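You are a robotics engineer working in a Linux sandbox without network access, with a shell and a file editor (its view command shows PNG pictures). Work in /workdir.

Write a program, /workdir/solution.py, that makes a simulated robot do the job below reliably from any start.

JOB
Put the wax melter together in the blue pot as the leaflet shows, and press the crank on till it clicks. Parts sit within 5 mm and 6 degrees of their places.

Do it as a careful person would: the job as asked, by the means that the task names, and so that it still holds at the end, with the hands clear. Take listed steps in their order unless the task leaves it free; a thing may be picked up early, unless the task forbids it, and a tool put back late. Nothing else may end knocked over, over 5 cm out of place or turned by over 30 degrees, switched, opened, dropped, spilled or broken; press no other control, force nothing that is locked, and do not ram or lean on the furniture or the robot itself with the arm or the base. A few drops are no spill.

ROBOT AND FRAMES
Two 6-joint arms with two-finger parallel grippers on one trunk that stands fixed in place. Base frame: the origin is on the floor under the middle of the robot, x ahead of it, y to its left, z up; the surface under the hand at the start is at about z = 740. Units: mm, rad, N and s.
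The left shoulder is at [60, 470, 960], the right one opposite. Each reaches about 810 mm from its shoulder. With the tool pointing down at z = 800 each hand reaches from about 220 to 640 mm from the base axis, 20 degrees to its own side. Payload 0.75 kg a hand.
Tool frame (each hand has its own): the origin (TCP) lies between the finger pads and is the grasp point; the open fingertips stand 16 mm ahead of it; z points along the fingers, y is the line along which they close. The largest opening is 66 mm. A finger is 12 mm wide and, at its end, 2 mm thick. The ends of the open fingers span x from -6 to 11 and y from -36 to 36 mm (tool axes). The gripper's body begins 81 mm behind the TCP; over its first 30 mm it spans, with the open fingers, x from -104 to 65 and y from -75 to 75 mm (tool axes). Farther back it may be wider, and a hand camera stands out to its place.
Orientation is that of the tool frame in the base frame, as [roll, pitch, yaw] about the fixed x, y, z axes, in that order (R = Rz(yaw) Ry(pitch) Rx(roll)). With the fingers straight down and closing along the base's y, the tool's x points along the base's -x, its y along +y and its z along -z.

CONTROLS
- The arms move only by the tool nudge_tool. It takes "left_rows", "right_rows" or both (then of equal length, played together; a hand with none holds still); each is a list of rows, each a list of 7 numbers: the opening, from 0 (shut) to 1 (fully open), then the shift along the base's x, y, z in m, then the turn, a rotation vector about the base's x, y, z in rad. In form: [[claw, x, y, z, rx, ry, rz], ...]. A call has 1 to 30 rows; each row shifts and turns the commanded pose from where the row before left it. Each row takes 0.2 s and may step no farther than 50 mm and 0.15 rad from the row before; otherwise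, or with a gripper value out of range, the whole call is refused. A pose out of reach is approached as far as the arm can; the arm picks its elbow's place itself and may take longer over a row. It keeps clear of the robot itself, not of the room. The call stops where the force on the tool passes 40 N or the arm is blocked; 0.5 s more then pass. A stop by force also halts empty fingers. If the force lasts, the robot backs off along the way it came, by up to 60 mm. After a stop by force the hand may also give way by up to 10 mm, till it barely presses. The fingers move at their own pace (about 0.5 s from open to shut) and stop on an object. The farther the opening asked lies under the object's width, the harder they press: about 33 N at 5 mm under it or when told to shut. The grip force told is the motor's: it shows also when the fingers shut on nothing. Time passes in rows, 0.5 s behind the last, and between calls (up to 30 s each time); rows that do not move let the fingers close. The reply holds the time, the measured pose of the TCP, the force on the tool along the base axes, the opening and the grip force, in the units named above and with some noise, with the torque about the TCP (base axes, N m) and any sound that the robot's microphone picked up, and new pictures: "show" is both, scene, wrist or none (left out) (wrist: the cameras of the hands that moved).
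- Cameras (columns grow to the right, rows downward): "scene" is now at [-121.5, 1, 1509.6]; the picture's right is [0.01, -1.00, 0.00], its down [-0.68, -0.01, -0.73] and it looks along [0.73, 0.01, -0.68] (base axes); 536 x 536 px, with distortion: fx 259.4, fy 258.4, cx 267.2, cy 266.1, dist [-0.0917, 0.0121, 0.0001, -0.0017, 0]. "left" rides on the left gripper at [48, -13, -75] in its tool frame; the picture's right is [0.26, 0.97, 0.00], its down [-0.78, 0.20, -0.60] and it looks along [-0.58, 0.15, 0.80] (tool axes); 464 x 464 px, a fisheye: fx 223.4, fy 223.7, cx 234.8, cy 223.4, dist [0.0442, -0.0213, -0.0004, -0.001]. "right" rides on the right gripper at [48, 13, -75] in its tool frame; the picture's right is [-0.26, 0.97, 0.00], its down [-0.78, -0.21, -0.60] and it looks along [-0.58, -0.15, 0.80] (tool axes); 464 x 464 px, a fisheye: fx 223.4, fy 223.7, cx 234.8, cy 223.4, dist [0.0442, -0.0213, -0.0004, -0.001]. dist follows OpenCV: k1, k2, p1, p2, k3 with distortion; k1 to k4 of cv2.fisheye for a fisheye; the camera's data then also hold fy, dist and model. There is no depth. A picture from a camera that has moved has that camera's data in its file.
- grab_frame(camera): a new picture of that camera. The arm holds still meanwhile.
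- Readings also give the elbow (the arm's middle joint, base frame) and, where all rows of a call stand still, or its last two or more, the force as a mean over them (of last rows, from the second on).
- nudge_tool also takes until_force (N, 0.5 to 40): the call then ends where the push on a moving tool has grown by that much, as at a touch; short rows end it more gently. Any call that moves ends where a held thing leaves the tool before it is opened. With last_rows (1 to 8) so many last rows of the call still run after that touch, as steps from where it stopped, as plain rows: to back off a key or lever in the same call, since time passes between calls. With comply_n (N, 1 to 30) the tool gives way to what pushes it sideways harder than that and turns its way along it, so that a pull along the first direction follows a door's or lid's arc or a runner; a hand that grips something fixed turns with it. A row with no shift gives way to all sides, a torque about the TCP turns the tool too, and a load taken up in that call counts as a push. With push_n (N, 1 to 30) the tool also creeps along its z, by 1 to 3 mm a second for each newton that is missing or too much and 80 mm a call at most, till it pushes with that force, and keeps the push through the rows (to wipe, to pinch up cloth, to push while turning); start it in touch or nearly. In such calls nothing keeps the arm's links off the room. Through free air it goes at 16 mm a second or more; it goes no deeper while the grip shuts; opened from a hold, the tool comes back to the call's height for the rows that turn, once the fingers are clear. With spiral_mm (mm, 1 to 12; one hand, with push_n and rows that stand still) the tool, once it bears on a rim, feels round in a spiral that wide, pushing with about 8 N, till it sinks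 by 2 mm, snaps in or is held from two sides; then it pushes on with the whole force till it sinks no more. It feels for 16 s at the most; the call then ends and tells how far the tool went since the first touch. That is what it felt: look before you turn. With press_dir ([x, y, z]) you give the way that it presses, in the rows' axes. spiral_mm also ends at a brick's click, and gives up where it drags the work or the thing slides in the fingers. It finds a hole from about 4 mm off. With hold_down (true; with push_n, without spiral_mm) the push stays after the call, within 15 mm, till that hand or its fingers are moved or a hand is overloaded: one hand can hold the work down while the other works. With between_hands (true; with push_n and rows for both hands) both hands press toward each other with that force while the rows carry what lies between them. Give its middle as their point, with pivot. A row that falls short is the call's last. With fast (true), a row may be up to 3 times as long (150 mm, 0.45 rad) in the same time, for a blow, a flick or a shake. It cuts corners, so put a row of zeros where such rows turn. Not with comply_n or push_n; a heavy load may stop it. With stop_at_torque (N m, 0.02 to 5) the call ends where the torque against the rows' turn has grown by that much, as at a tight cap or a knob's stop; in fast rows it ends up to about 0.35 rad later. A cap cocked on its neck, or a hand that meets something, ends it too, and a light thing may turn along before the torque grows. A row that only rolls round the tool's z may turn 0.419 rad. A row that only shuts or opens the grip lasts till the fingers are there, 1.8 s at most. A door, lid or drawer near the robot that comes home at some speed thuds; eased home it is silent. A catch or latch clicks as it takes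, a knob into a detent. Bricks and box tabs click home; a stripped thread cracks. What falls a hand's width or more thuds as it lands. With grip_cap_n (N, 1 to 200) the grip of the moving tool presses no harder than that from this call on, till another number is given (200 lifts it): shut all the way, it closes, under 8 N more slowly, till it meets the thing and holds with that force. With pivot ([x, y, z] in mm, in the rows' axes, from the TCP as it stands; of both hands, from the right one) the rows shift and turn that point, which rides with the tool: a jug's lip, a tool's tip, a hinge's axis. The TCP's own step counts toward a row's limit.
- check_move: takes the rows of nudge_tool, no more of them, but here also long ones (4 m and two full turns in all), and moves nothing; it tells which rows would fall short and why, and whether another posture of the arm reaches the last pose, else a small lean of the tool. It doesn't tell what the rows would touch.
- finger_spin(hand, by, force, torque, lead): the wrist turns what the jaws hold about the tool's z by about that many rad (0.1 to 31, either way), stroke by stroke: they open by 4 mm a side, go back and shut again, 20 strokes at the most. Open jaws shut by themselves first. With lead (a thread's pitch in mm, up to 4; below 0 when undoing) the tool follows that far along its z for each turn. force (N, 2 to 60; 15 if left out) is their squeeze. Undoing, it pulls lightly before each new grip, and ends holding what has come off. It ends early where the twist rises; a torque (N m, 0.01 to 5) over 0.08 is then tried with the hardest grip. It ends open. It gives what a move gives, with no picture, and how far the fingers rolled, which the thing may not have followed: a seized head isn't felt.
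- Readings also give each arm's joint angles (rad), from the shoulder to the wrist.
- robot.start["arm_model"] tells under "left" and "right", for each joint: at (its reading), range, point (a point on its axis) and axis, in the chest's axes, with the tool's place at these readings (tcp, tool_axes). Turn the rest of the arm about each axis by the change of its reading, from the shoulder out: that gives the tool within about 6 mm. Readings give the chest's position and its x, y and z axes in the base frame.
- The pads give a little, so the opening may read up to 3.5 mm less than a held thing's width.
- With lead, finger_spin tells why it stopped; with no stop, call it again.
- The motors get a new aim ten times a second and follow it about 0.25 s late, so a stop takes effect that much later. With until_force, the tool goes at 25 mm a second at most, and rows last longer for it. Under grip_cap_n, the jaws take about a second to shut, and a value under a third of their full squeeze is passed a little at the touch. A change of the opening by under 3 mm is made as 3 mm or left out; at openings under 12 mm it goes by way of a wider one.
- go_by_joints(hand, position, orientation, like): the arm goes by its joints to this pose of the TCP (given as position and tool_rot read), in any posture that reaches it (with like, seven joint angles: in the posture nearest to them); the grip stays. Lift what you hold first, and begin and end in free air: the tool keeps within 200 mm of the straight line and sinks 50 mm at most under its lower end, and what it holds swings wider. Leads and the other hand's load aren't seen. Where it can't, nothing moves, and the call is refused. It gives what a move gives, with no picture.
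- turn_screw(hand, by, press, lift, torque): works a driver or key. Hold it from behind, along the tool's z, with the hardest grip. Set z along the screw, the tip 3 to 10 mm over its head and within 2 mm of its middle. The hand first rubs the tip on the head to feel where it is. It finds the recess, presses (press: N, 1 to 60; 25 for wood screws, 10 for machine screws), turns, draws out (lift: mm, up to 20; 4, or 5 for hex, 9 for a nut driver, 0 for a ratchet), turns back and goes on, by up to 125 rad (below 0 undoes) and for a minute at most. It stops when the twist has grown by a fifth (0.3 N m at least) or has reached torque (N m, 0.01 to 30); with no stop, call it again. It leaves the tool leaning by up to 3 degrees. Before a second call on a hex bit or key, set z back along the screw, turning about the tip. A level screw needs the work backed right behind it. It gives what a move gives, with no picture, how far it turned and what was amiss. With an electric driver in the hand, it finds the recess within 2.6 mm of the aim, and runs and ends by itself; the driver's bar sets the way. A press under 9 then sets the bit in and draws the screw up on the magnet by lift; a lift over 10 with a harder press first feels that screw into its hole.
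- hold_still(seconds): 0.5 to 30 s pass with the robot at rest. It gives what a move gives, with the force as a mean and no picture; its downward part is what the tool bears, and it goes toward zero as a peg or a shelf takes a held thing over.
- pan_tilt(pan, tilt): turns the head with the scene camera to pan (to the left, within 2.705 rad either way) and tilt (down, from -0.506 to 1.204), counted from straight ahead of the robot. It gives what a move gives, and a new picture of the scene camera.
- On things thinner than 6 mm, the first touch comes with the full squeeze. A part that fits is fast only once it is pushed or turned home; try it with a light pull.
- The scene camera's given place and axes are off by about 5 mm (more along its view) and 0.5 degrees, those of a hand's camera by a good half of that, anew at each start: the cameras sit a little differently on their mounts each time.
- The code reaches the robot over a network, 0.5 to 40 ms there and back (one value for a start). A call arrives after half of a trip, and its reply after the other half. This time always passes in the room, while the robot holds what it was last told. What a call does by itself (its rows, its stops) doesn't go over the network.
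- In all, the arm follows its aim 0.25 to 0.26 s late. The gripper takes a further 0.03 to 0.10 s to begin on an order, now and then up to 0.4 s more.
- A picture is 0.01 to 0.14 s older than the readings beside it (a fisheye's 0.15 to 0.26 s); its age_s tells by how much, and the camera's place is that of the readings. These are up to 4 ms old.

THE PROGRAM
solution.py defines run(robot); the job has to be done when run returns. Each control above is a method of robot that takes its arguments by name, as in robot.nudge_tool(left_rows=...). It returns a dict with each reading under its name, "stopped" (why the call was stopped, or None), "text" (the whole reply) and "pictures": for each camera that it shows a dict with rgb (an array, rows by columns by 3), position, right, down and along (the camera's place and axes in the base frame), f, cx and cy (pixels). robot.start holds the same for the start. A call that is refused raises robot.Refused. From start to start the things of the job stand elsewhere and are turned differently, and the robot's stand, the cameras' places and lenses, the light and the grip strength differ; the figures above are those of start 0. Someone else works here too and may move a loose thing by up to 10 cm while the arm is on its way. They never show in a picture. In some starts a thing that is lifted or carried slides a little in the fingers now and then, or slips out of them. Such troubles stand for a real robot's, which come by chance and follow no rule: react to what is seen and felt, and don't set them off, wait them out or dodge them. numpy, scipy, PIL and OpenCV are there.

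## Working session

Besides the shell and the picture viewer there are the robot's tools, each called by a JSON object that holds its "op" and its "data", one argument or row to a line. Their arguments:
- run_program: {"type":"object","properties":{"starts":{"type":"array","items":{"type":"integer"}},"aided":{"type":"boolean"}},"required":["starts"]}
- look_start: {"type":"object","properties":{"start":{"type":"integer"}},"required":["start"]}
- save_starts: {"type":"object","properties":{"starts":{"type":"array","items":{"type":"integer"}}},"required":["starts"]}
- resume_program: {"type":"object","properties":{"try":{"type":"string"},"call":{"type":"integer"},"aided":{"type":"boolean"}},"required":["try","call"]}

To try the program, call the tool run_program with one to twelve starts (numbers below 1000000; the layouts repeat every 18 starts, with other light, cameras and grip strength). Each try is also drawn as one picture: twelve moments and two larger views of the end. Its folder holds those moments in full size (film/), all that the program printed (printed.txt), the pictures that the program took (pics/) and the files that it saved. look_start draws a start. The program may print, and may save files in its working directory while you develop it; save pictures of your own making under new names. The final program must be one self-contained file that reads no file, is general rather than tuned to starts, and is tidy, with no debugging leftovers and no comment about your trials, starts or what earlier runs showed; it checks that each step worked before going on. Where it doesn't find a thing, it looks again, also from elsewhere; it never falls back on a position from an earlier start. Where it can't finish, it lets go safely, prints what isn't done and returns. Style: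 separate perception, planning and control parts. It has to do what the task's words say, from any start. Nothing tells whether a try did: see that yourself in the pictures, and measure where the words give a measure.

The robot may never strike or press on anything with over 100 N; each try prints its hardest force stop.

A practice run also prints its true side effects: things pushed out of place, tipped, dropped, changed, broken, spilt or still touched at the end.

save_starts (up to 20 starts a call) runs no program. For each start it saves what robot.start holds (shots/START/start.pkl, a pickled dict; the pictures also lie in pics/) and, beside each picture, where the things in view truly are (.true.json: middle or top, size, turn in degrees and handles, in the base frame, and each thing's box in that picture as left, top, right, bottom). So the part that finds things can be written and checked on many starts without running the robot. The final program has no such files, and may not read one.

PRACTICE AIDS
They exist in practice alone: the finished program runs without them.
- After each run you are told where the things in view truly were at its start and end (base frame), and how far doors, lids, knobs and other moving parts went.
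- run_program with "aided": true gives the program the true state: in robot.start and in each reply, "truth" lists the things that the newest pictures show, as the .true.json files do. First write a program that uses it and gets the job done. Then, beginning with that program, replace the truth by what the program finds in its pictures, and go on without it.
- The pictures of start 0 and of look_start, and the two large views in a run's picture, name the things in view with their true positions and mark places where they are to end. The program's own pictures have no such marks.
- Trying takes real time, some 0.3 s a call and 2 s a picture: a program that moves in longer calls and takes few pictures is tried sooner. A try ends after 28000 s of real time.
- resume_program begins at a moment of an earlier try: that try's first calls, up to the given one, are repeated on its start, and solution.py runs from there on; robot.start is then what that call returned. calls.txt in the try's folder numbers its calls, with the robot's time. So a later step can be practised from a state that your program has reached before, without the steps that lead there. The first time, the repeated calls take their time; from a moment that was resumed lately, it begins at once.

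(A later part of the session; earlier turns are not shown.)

View /workdir/m3.png

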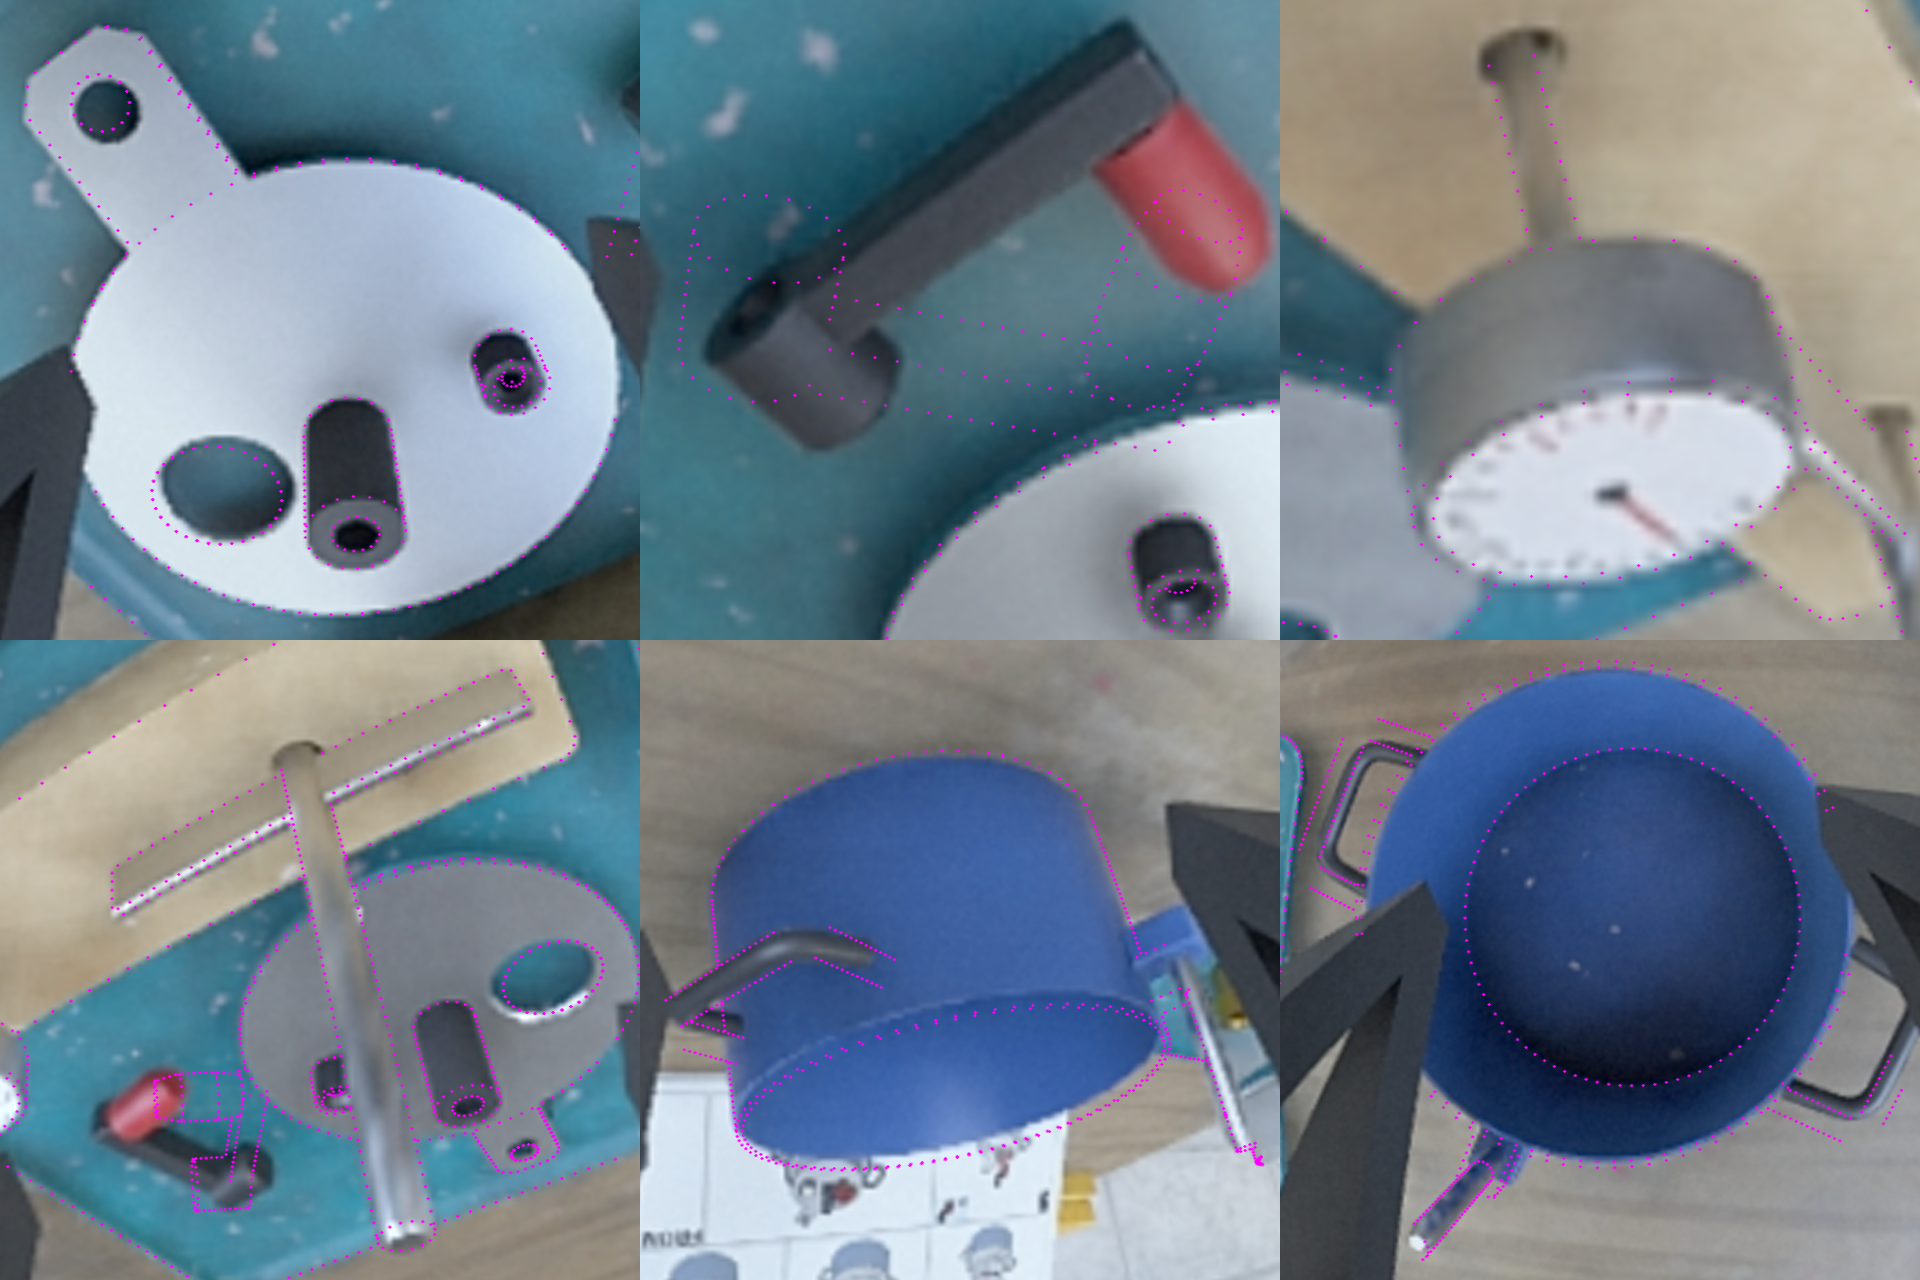

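View /workdir/m10.png

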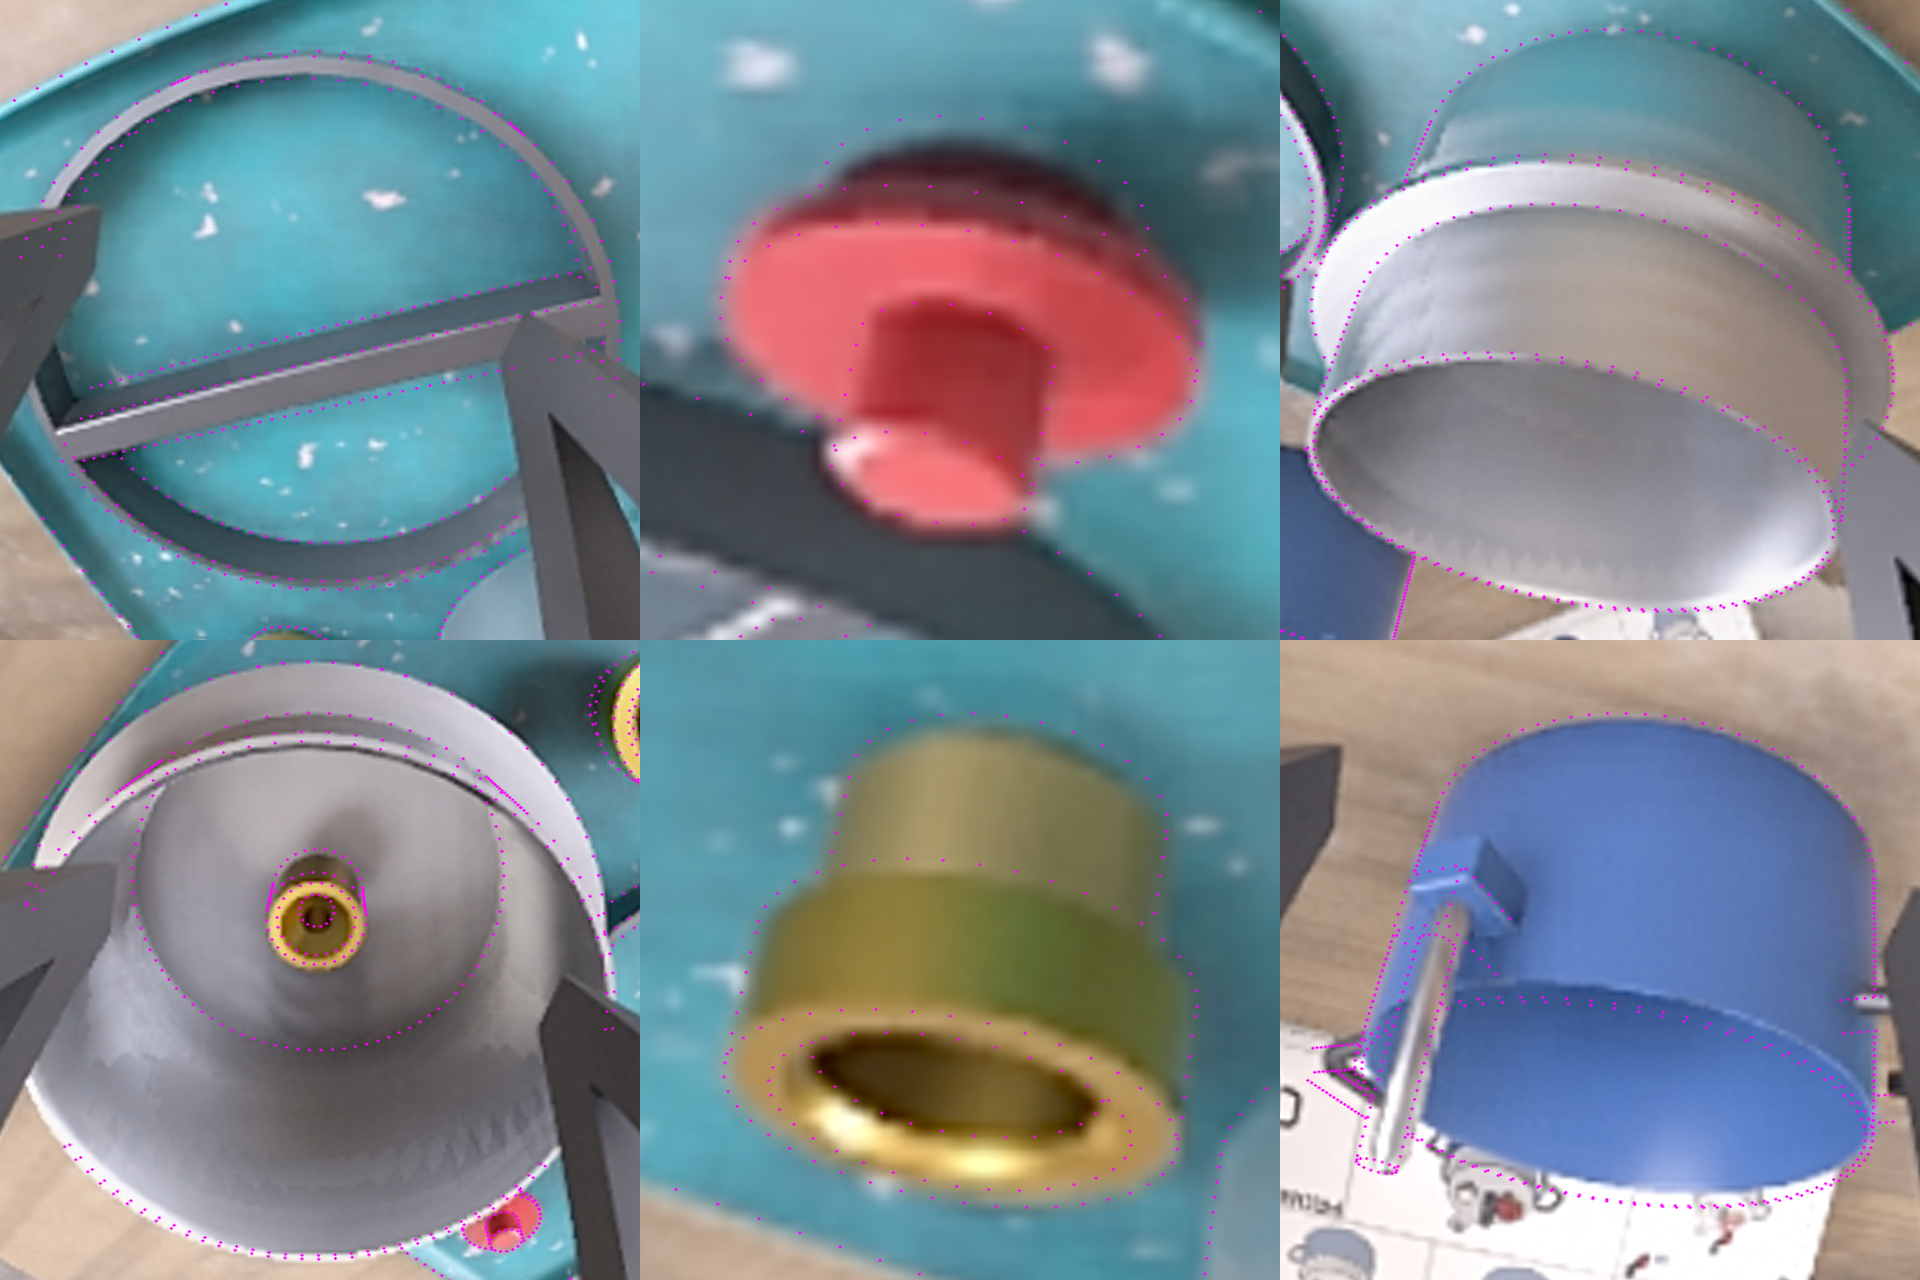

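```bash
cd /workdir && ls -la . src dev && wc -l src/* dev/*.py
```

```text
.:
total 15276
drwxr-xr-x  8 agent agent    4096 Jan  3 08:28 .
drwxr-xr-x 22 root  root     4096 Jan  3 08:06 ..
drwxr-xr-x  2 agent agent    4096 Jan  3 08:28 dev
-rw-r--r--  1 agent agent 1953967 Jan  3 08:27 m0.png
-rw-r--r--  1 agent agent 5090437 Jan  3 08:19 m1.png
-rw-r--r--  1 agent agent 2167044 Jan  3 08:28 m10.png
-rw-r--r--  1 agent agent 4145041 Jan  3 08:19 m2.png
-rw-r--r--  1 agent agent 2230946 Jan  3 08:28 m3.png
drwxr-xr-x  2 agent agent    4096 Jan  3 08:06 pics
drwxr-xr-x 20 agent agent    4096 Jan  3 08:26 runs
drwxr-xr-x 20 agent agent    4096 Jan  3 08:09 shots
-rw-r--r--  1 agent agent    7127 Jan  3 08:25 solution.py
drwxr-xr-x  2 agent agent    4096 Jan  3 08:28 src
drwxr-xr-x  3 agent agent    4096 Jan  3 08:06 start0

dev:
total 124
drwxr-xr-x 2 agent agent  4096 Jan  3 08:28 .
drwxr-xr-x 8 agent agent  4096 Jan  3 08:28 ..
-rw-r--r-- 1 agent agent  4763 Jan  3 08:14 base0.py
-rw-r--r-- 1 agent agent   632 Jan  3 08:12 e1.py
-rw-r--r-- 1 agent agent   753 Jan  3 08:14 e2.py
-rw-r--r-- 1 agent agent   956 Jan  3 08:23 e3.py
-rw-r--r-- 1 agent agent  2364 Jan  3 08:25 e4.py
-rw-r--r-- 1 agent agent  1945 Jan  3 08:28 eng.py
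-rw-r--r-- 1 agent agent  2400 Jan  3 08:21 fitk.py
-rw-r--r-- 1 agent agent  1079 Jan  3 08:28 g1.py
-rw-r--r-- 1 agent agent   703 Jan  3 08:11 kin_check.py
-rw-r--r-- 1 agent agent  4454 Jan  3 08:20 sfm.py
-rw-r--r-- 1 agent agent 17551 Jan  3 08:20 sfm_4_10.pkl
-rw-r--r-- 1 agent agent 27455 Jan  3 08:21 sfm_4_3.pkl
-rw-r--r-- 1 agent agent  4958 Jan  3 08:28 st10.pkl
-rw-r--r-- 1 agent agent  6206 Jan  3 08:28 st3.pkl
-rw-r--r-- 1 agent agent  1676 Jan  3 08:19 vz.py

src:
total 44
drwxr-xr-x 2 agent agent  4096 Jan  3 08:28 .
drwxr-xr-x 8 agent agent  4096 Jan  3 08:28 ..
-rw-r--r-- 1 agent agent  4450 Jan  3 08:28 a_geometry.py
-rw-r--r-- 1 agent agent  5384 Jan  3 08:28 b_solids.py
-rw-r--r-- 1 agent agent  2451 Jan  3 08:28 c_shapes.py
-rw-r--r-- 1 agent agent 12710 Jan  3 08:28 d_vision.py
  145 src/a_geometry.py
  128 src/b_solids.py
   40 src/c_shapes.py
  288 src/d_vision.py
  111 dev/base0.py
   14 dev/e1.py
   13 dev/e2.py
   22 dev/e3.py
   44 dev/e4.py
   27 dev/eng.py
   42 dev/fitk.py
   18 dev/g1.py
   16 dev/kin_check.py
   77 dev/sfm.py
   32 dev/vz.py
 1017 total
```

```bash
cd /workdir && cat src/a_geometry.py src/b_solids.py src/c_shapes.py
```

```text
"""Put the wax melter together in the blue pot.

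The file has five parts: geometry, the shapes of the things, perception,
control and planning.  Lengths are in mm, angles in rad, and a pose is a 4 x 4
matrix in the base frame unless something else is said.
"""
import itertools
import math

import cv2
import numpy as np
from scipy.spatial import ConvexHull, cKDTree
from scipy.spatial.transform import Rotation

# =============================================================================
# Geometry
# =============================================================================

DEG = math.pi / 180
TABLE_Z = 740.0
TRAY_Z = TABLE_Z + 4.0
SIDE = {"left": 1.0, "right": -1.0}
SHOULDER = {hand: np.array([60.0, 470.0 * s, 960.0]) for hand, s in SIDE.items()}
ELBOW_OFFSET, UPPER_ARM, FOREARM, HAND_LENGTH = 59.5, 300.0, 300.0, 199.75
FULL_OPENING = 66.0


def shift(x=0.0, y=0.0, z=0.0):
    return np.array([[1, 0, 0, x], [0, 1, 0, y], [0, 0, 1, z], [0, 0, 0, 1.0]])


def turn_x(angle):
    c, s = math.cos(angle), math.sin(angle)
    return np.array([[1, 0, 0, 0], [0, c, -s, 0], [0, s, c, 0], [0, 0, 0, 1.0]])


def turn_y(angle):
    c, s = math.cos(angle), math.sin(angle)
    return np.array([[c, 0, s, 0], [0, 1, 0, 0], [-s, 0, c, 0], [0, 0, 0, 1.0]])


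def turn_z(angle):
    c, s = math.cos(angle), math.sin(angle)
    return np.array([[c, -s, 0, 0], [s, c, 0, 0], [0, 0, 1, 0], [0, 0, 0, 1.0]])


def pose_of(position, axes):
    pose = np.eye(4)
    pose[:3, :3], pose[:3, 3] = axes, position
    return pose


def motion(six):
    """The pose for a shift and a rotation vector."""
    return pose_of(six[:3], cv2.Rodrigues(np.array(six[3:], float))[0])


def inverse(pose):
    return pose_of(-pose[:3, 3] @ pose[:3, :3], pose[:3, :3].T)


def apply(pose, points):
    return np.asarray(points, float) @ pose[:3, :3].T + pose[:3, 3]


def difference(start, end):
    """The shift and rotation vector, in base axes, from one pose to another."""
    turn = Rotation.from_matrix(end[:3, :3] @ start[:3, :3].T).as_rotvec()
    return np.concatenate([end[:3, 3] - start[:3, 3], turn])


def displaced(pose, six):
    """The pose shifted, and turned about its own origin, in base axes."""
    return pose_of(pose[:3, 3] + six[:3], motion(six)[:3, :3] @ pose[:3, :3])


def raised(pose, height):
    return shift(z=height) @ pose


def at_height(pose, z):
    return raised(pose, z - pose[2, 3])


def length(vectors):
    return np.linalg.norm(vectors, axis=-1)


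def unit(vectors):
    return vectors / (length(vectors)[..., None] + 1e-12)


def wrapped(angle, period=2 * math.pi):
    return (angle + period / 2) % period - period / 2


def bearing(vector):
    return math.atan2(vector[1], vector[0])


def yaw_of(pose):
    return bearing(pose[:2, 0])


def tilt_of(pose):
    return math.acos(np.clip(pose[2, 2], -1, 1))


def upright(pose):
    return shift(*pose[:3, 3]) @ turn_z(yaw_of(pose))


def tool_pose(position, heading, lean=0.0):
    """Fingers down, the camera looking along heading, the tips leant that way."""
    return shift(*position) @ turn_z(heading) @ turn_y(math.pi - lean)


def outward(hand, point):
    """The bearing of a point from a shoulder."""
    return bearing(np.asarray(point[:2]) - SHOULDER[hand][:2])


def forward_kinematics(hand, q):
    s = -SIDE[hand]
    return (shift(*SHOULDER[hand]) @ turn_z(s * q[0]) @ turn_y(q[1])
            @ shift(ELBOW_OFFSET, 0, UPPER_ARM) @ turn_y(q[2]) @ shift(z=FOREARM)
            @ turn_z(s * q[3]) @ turn_y(q[4]) @ turn_z(s * q[5]) @ shift(z=HAND_LENGTH))


def inverse_kinematics(hand, pose):
    """Joint angles with the elbow up and the wrist bent down; None out of reach."""
    wrist = pose[:3, 3] - HAND_LENGTH * pose[:3, 2] - SHOULDER[hand]
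    upper, kink = math.hypot(ELBOW_OFFSET, UPPER_ARM), math.atan2(ELBOW_OFFSET, UPPER_ARM)
    cosine = (wrist @ wrist - upper ** 2 - FOREARM ** 2) / (2 * upper * FOREARM)
    if abs(cosine) > 1.002:
        return None
    bend, waist = math.acos(np.clip(cosine, -1, 1)), bearing(wrist)
    shoulder = (math.atan2(length(wrist[:2]), wrist[2]) - kink
                - math.atan2(FOREARM * math.sin(bend), upper + FOREARM * math.cos(bend)))
    m = (turn_z(waist) @ turn_y(shoulder + bend + kink)).T @ pose
    s = -SIDE[hand]
    return np.array([s * waist, shoulder, bend + kink, s * math.atan2(m[1, 2], m[0, 2]),
                     math.acos(np.clip(m[2, 2], -1, 1)), s * math.atan2(m[2, 1], -m[2, 0])])


# =============================================================================
# Shapes
# =============================================================================

EDGE_SPACING = 3.0


def line_samples(start, end, spacing=EDGE_SPACING):
    """Rows of (point, tangent) along a straight edge."""
    start, end = np.asarray(start, float), np.asarray(end, float)
    count = int(length(end - start) / spacing)
    share = (np.arange(count) + 0.5) / max(count, 1)
    return np.hstack([start + share[:, None] * (end - start),
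                      np.tile(unit(end - start), (count, 1))])


def arc_samples(radius, z, centre=(0.0, 0.0), start=0.0, sweep=2 * math.pi):
    """Rows of (point, tangent) along a level arc."""
    count = int(np.clip(2 * math.pi * radius / EDGE_SPACING, 16, 90) * sweep / (2 * math.pi))
    angle = start + sweep * (np.arange(count) + 0.5) / count
    c, s = np.cos(angle), np.sin(angle)
    return np.column_stack([centre[0] + radius * c, centre[1] + radius * s,
                            np.full(count, z), -s, c, np.zeros(count)])


class Turned:
    """A solid of revolution, given by its outline of (radius, height) corners."""

    def __init__(self, outline, place=np.eye(4)):
        self.outline = np.array(outline, float)
        self.place = place
        self.circles = [arc_samples(r, z) for r, z in self.outline if r > 0]

    def edges(self, eye):
        """Its circles, and the flanks that are seen from eye."""
        eye = apply(inverse(self.place), eye)
        curves = list(self.circles)
        for (r0, z0), (r1, z1) in zip(self.outline, self.outline[1:]):
            if z1 - z0 < EDGE_SPACING:
                continue
            cosine = (r0 + (r1 - r0) * (eye[2] - z0) / (z1 - z0)) / (length(eye[:2]) + 1e-9)
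            for sign in (-1, 1) if abs(cosine) < 1 else ():
                angle = bearing(eye) + sign * math.acos(cosine)
                c, s = math.cos(angle), math.sin(angle)
                curves.append(line_samples((r0 * c, r0 * s, z0), (r1 * c, r1 * s, z1), 2.0))
        return [np.hstack([apply(self.place, c[:, :3]), c[:, 3:] @ self.place[:3, :3].T])
                for c in curves]

    def cuts(self, eye, points):
        """Which of the sight lines from eye to the points pass through it."""
        local = inverse(self.place)
        eye = apply(local, eye)
        ray = (apply(local, points) - eye)[:, None, :]
        (r0, z0), (r1, z1) = self.outline[:-1].T, self.outline[1:].T
        rise = np.where(abs(z1 - z0) < 1e-3, 1e-3, z1 - z0)
        slope = (r1 - r0) / rise
        radius, growth = r0 + slope * (eye[2] - z0), slope * ray[..., 2]
        a = (ray[..., :2] ** 2).sum(-1) - growth ** 2
        b = ray[..., :2] @ eye[:2] - radius * growth
        square = b * b - a * (eye[:2] @ eye[:2] - radius ** 2)
        hit = np.zeros(square.shape, bool)
        for sign in (-1, 1):
            t = (-b + sign * np.sqrt(np.maximum(square, 0))) / (a + 1e-12)
            share = (eye[2] + t * ray[..., 2] - z0) / rise
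            hit |= (square > 0) & (t > 0) & (t < 1) & (share >= 0) & (share <= 1)
        return hit.any(axis=1)


class Convex:
    """A convex solid, given by its corners and the pairs of them that are edges."""

    def __init__(self, corners, pairs):
        corners = np.array(corners, float)
        self.faces = ConvexHull(corners).equations
        self.lines = [line_samples(corners[i], corners[j]) for i, j in pairs]

    def edges(self, eye):
        return self.lines

    def cuts(self, eye, points):
        outside = self.faces[:, :3] @ eye + self.faces[:, 3]
        rate = (points - eye) @ self.faces[:, :3].T + 1e-12
        t = -outside / rate
        enter = np.where(rate < 0, t, 0).max(axis=1).clip(0, None)
        leave = np.where(rate > 0, t, 1).min(axis=1).clip(None, 1)
        return enter < leave


class Rim:
    """The level outline of a rounded rectangle, which hides nothing."""

    def __init__(self, half_x, half_y, radius, z):
        self.curves = []
        for k, (sx, sy) in enumerate([(1, 1), (-1, 1), (-1, -1), (1, -1)]):
            x, y = sx * (half_x - radius), sy * (half_y - radius)
            self.curves.append(arc_samples(radius, z, (x, y), k * math.pi / 2, math.pi / 2))
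            side = ((x, sy * half_y, z), (-x, sy * half_y, z)) if sx == sy else \
                   ((sx * half_x, y, z), (sx * half_x, -y, z))
            self.curves.append(line_samples(*side, 2 * EDGE_SPACING))

    def edges(self, eye):
        return self.curves

    def cuts(self, eye, points):
        return np.zeros(len(points), bool)


def prism(polygon, bottom, top, sides=None):
    """An upright prism; sides names those of its sides that have edges."""
    n = len(polygon)
    corners = [(x, y, z) for z in (bottom, top) for x, y in polygon]
    sides = range(n) if sides is None else sides
    pairs = [(i + k, (i + 1) % n + k) for i in sides for k in (0, n)]
    return Convex(corners, pairs + [(i, i + n) for i in sides if (i - 1) % n in sides])


def box(xs, ys, zs, sides=None):
    return prism([(xs[0], ys[0]), (xs[1], ys[0]), (xs[1], ys[1]), (xs[0], ys[1])], *zs, sides)


def rod(start, end, radius):
    along = np.subtract(end, start)
    place = shift(*start) @ turn_z(bearing(along)) @ turn_y(math.pi / 2)
    solid = Turned([(radius, 0), (radius, length(along))], place)
    solid.circles = []
    return solid


# Each shape stands on z = 0 about its own axis.  Once assembled, x of every
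# part points to the pot's post.
POT_RADIUS, POT_HEIGHT, POST_X = 75.0, 90.0, 90.0
PORT_Y, BOSS_Y, KNOB_X = 37.0, -40.0, -54.0

SHAPES = {
    "tray": [Rim(150, 125, 25, 12)],
    "block": [box((-27.5, 27.5), (-85, 85), (0, 32), ()), Rim(27.5, 85, 6, 32)],
    "pot": [Turned([(0, 0), (POT_RADIUS, 0), (POT_RADIUS, POT_HEIGHT), (73, POT_HEIGHT),
                    (73, 3), (0, 3)]),
            Turned([(4, 85), (4, 135), (0, 135)], shift(POST_X)),
            box((75, 97), (-7, 7), (70, 85), (0, 1, 2))]
           + [rod((-22, s * 105.5, 75), (22, s * 105.5, 75), 4) for s in (-1, 1)]
           + [rod((x, s * 72, 75), (x, s * 100, 75), 4) for s in (-1, 1) for x in (-28, 28)],
    "trivet": [Turned([(69, 0), (69, 15), (65, 15), (65, 0)]),
               box((-6, 6), (-64, 64), (0, 15), (1, 3))],
    "wax pot": [Turned([(0, 0), (60, 0), (60, 58), (70.5, 58), (70.5, 60), (60, 60), (60, 95), (58.5, 95),
                        (58.5, 2), (0, 2)]),
                Turned([(14, 2), (14, 25), (11, 25), (5, 18)])],
    "stirrer": [Turned([(0, 0), (4, 0), (4, 142), (0, 142)]),
                box((-1, 1), (4, 47), (30, 45), (1, 2, 3)), box((-1, 1), (-47, -4), (30, 45), (0, 1, 3))],
    "lid": [Turned([(0, 0), (56, 0), (56, 10), (64, 10), (64, 12), (0, 12)]),
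            Turned([(10, 12), (10, 45), (4.8, 45), (4.8, 12)]),
            Turned([(16, 12), (16, 12.01)], shift(y=PORT_Y)),
            Turned([(7, 12), (7, 24), (5, 24), (2.5, 20)], shift(y=BOSS_Y)),
            prism([(63, -13), (97, -13), (102, -8), (102, 8), (97, 13), (63, 13)], 10, 12, range(5)),
            Turned([(5.5, 12), (5.5, 12.01)], shift(POST_X))],
    "strainer": [Turned([(0, 0), (15, 0), (15, 18), (20, 18), (20, 32), (16, 32), (13, 28), (13, 2), (0, 2)])],
    "stopper": [Turned([(0, 0), (12, 0), (12, 9), (17, 9), (17, 12), (7, 12), (7, 22), (0, 22)])],
    "thermometer": [Turned([(0, 0), (2, 0), (2, 59), (15, 59), (15, 71), (13.5, 71), (0, 71)])],
    "crank": [Turned([(0, 10), (4, 10), (6, 0), (10, 0), (10, 20), (0, 20)]),
              box((-61, -9), (-6, 6), (0, 8), (0, 2, 3)),
              Turned([(7, 8), (8, 16), (8, 28), (6, 36), (0, 36)], shift(KNOB_X))],
}

# A finger in the tool's frame, with its pad at y = 0.
FINGER = np.array([(6, 0, 16), (-6, 0, 16), (6, 2, 16), (-6, 2, 16),
                   (-18, 1, -50), (14, 25, -25), (16, 1, -50), (-18, 40, -50)])
```

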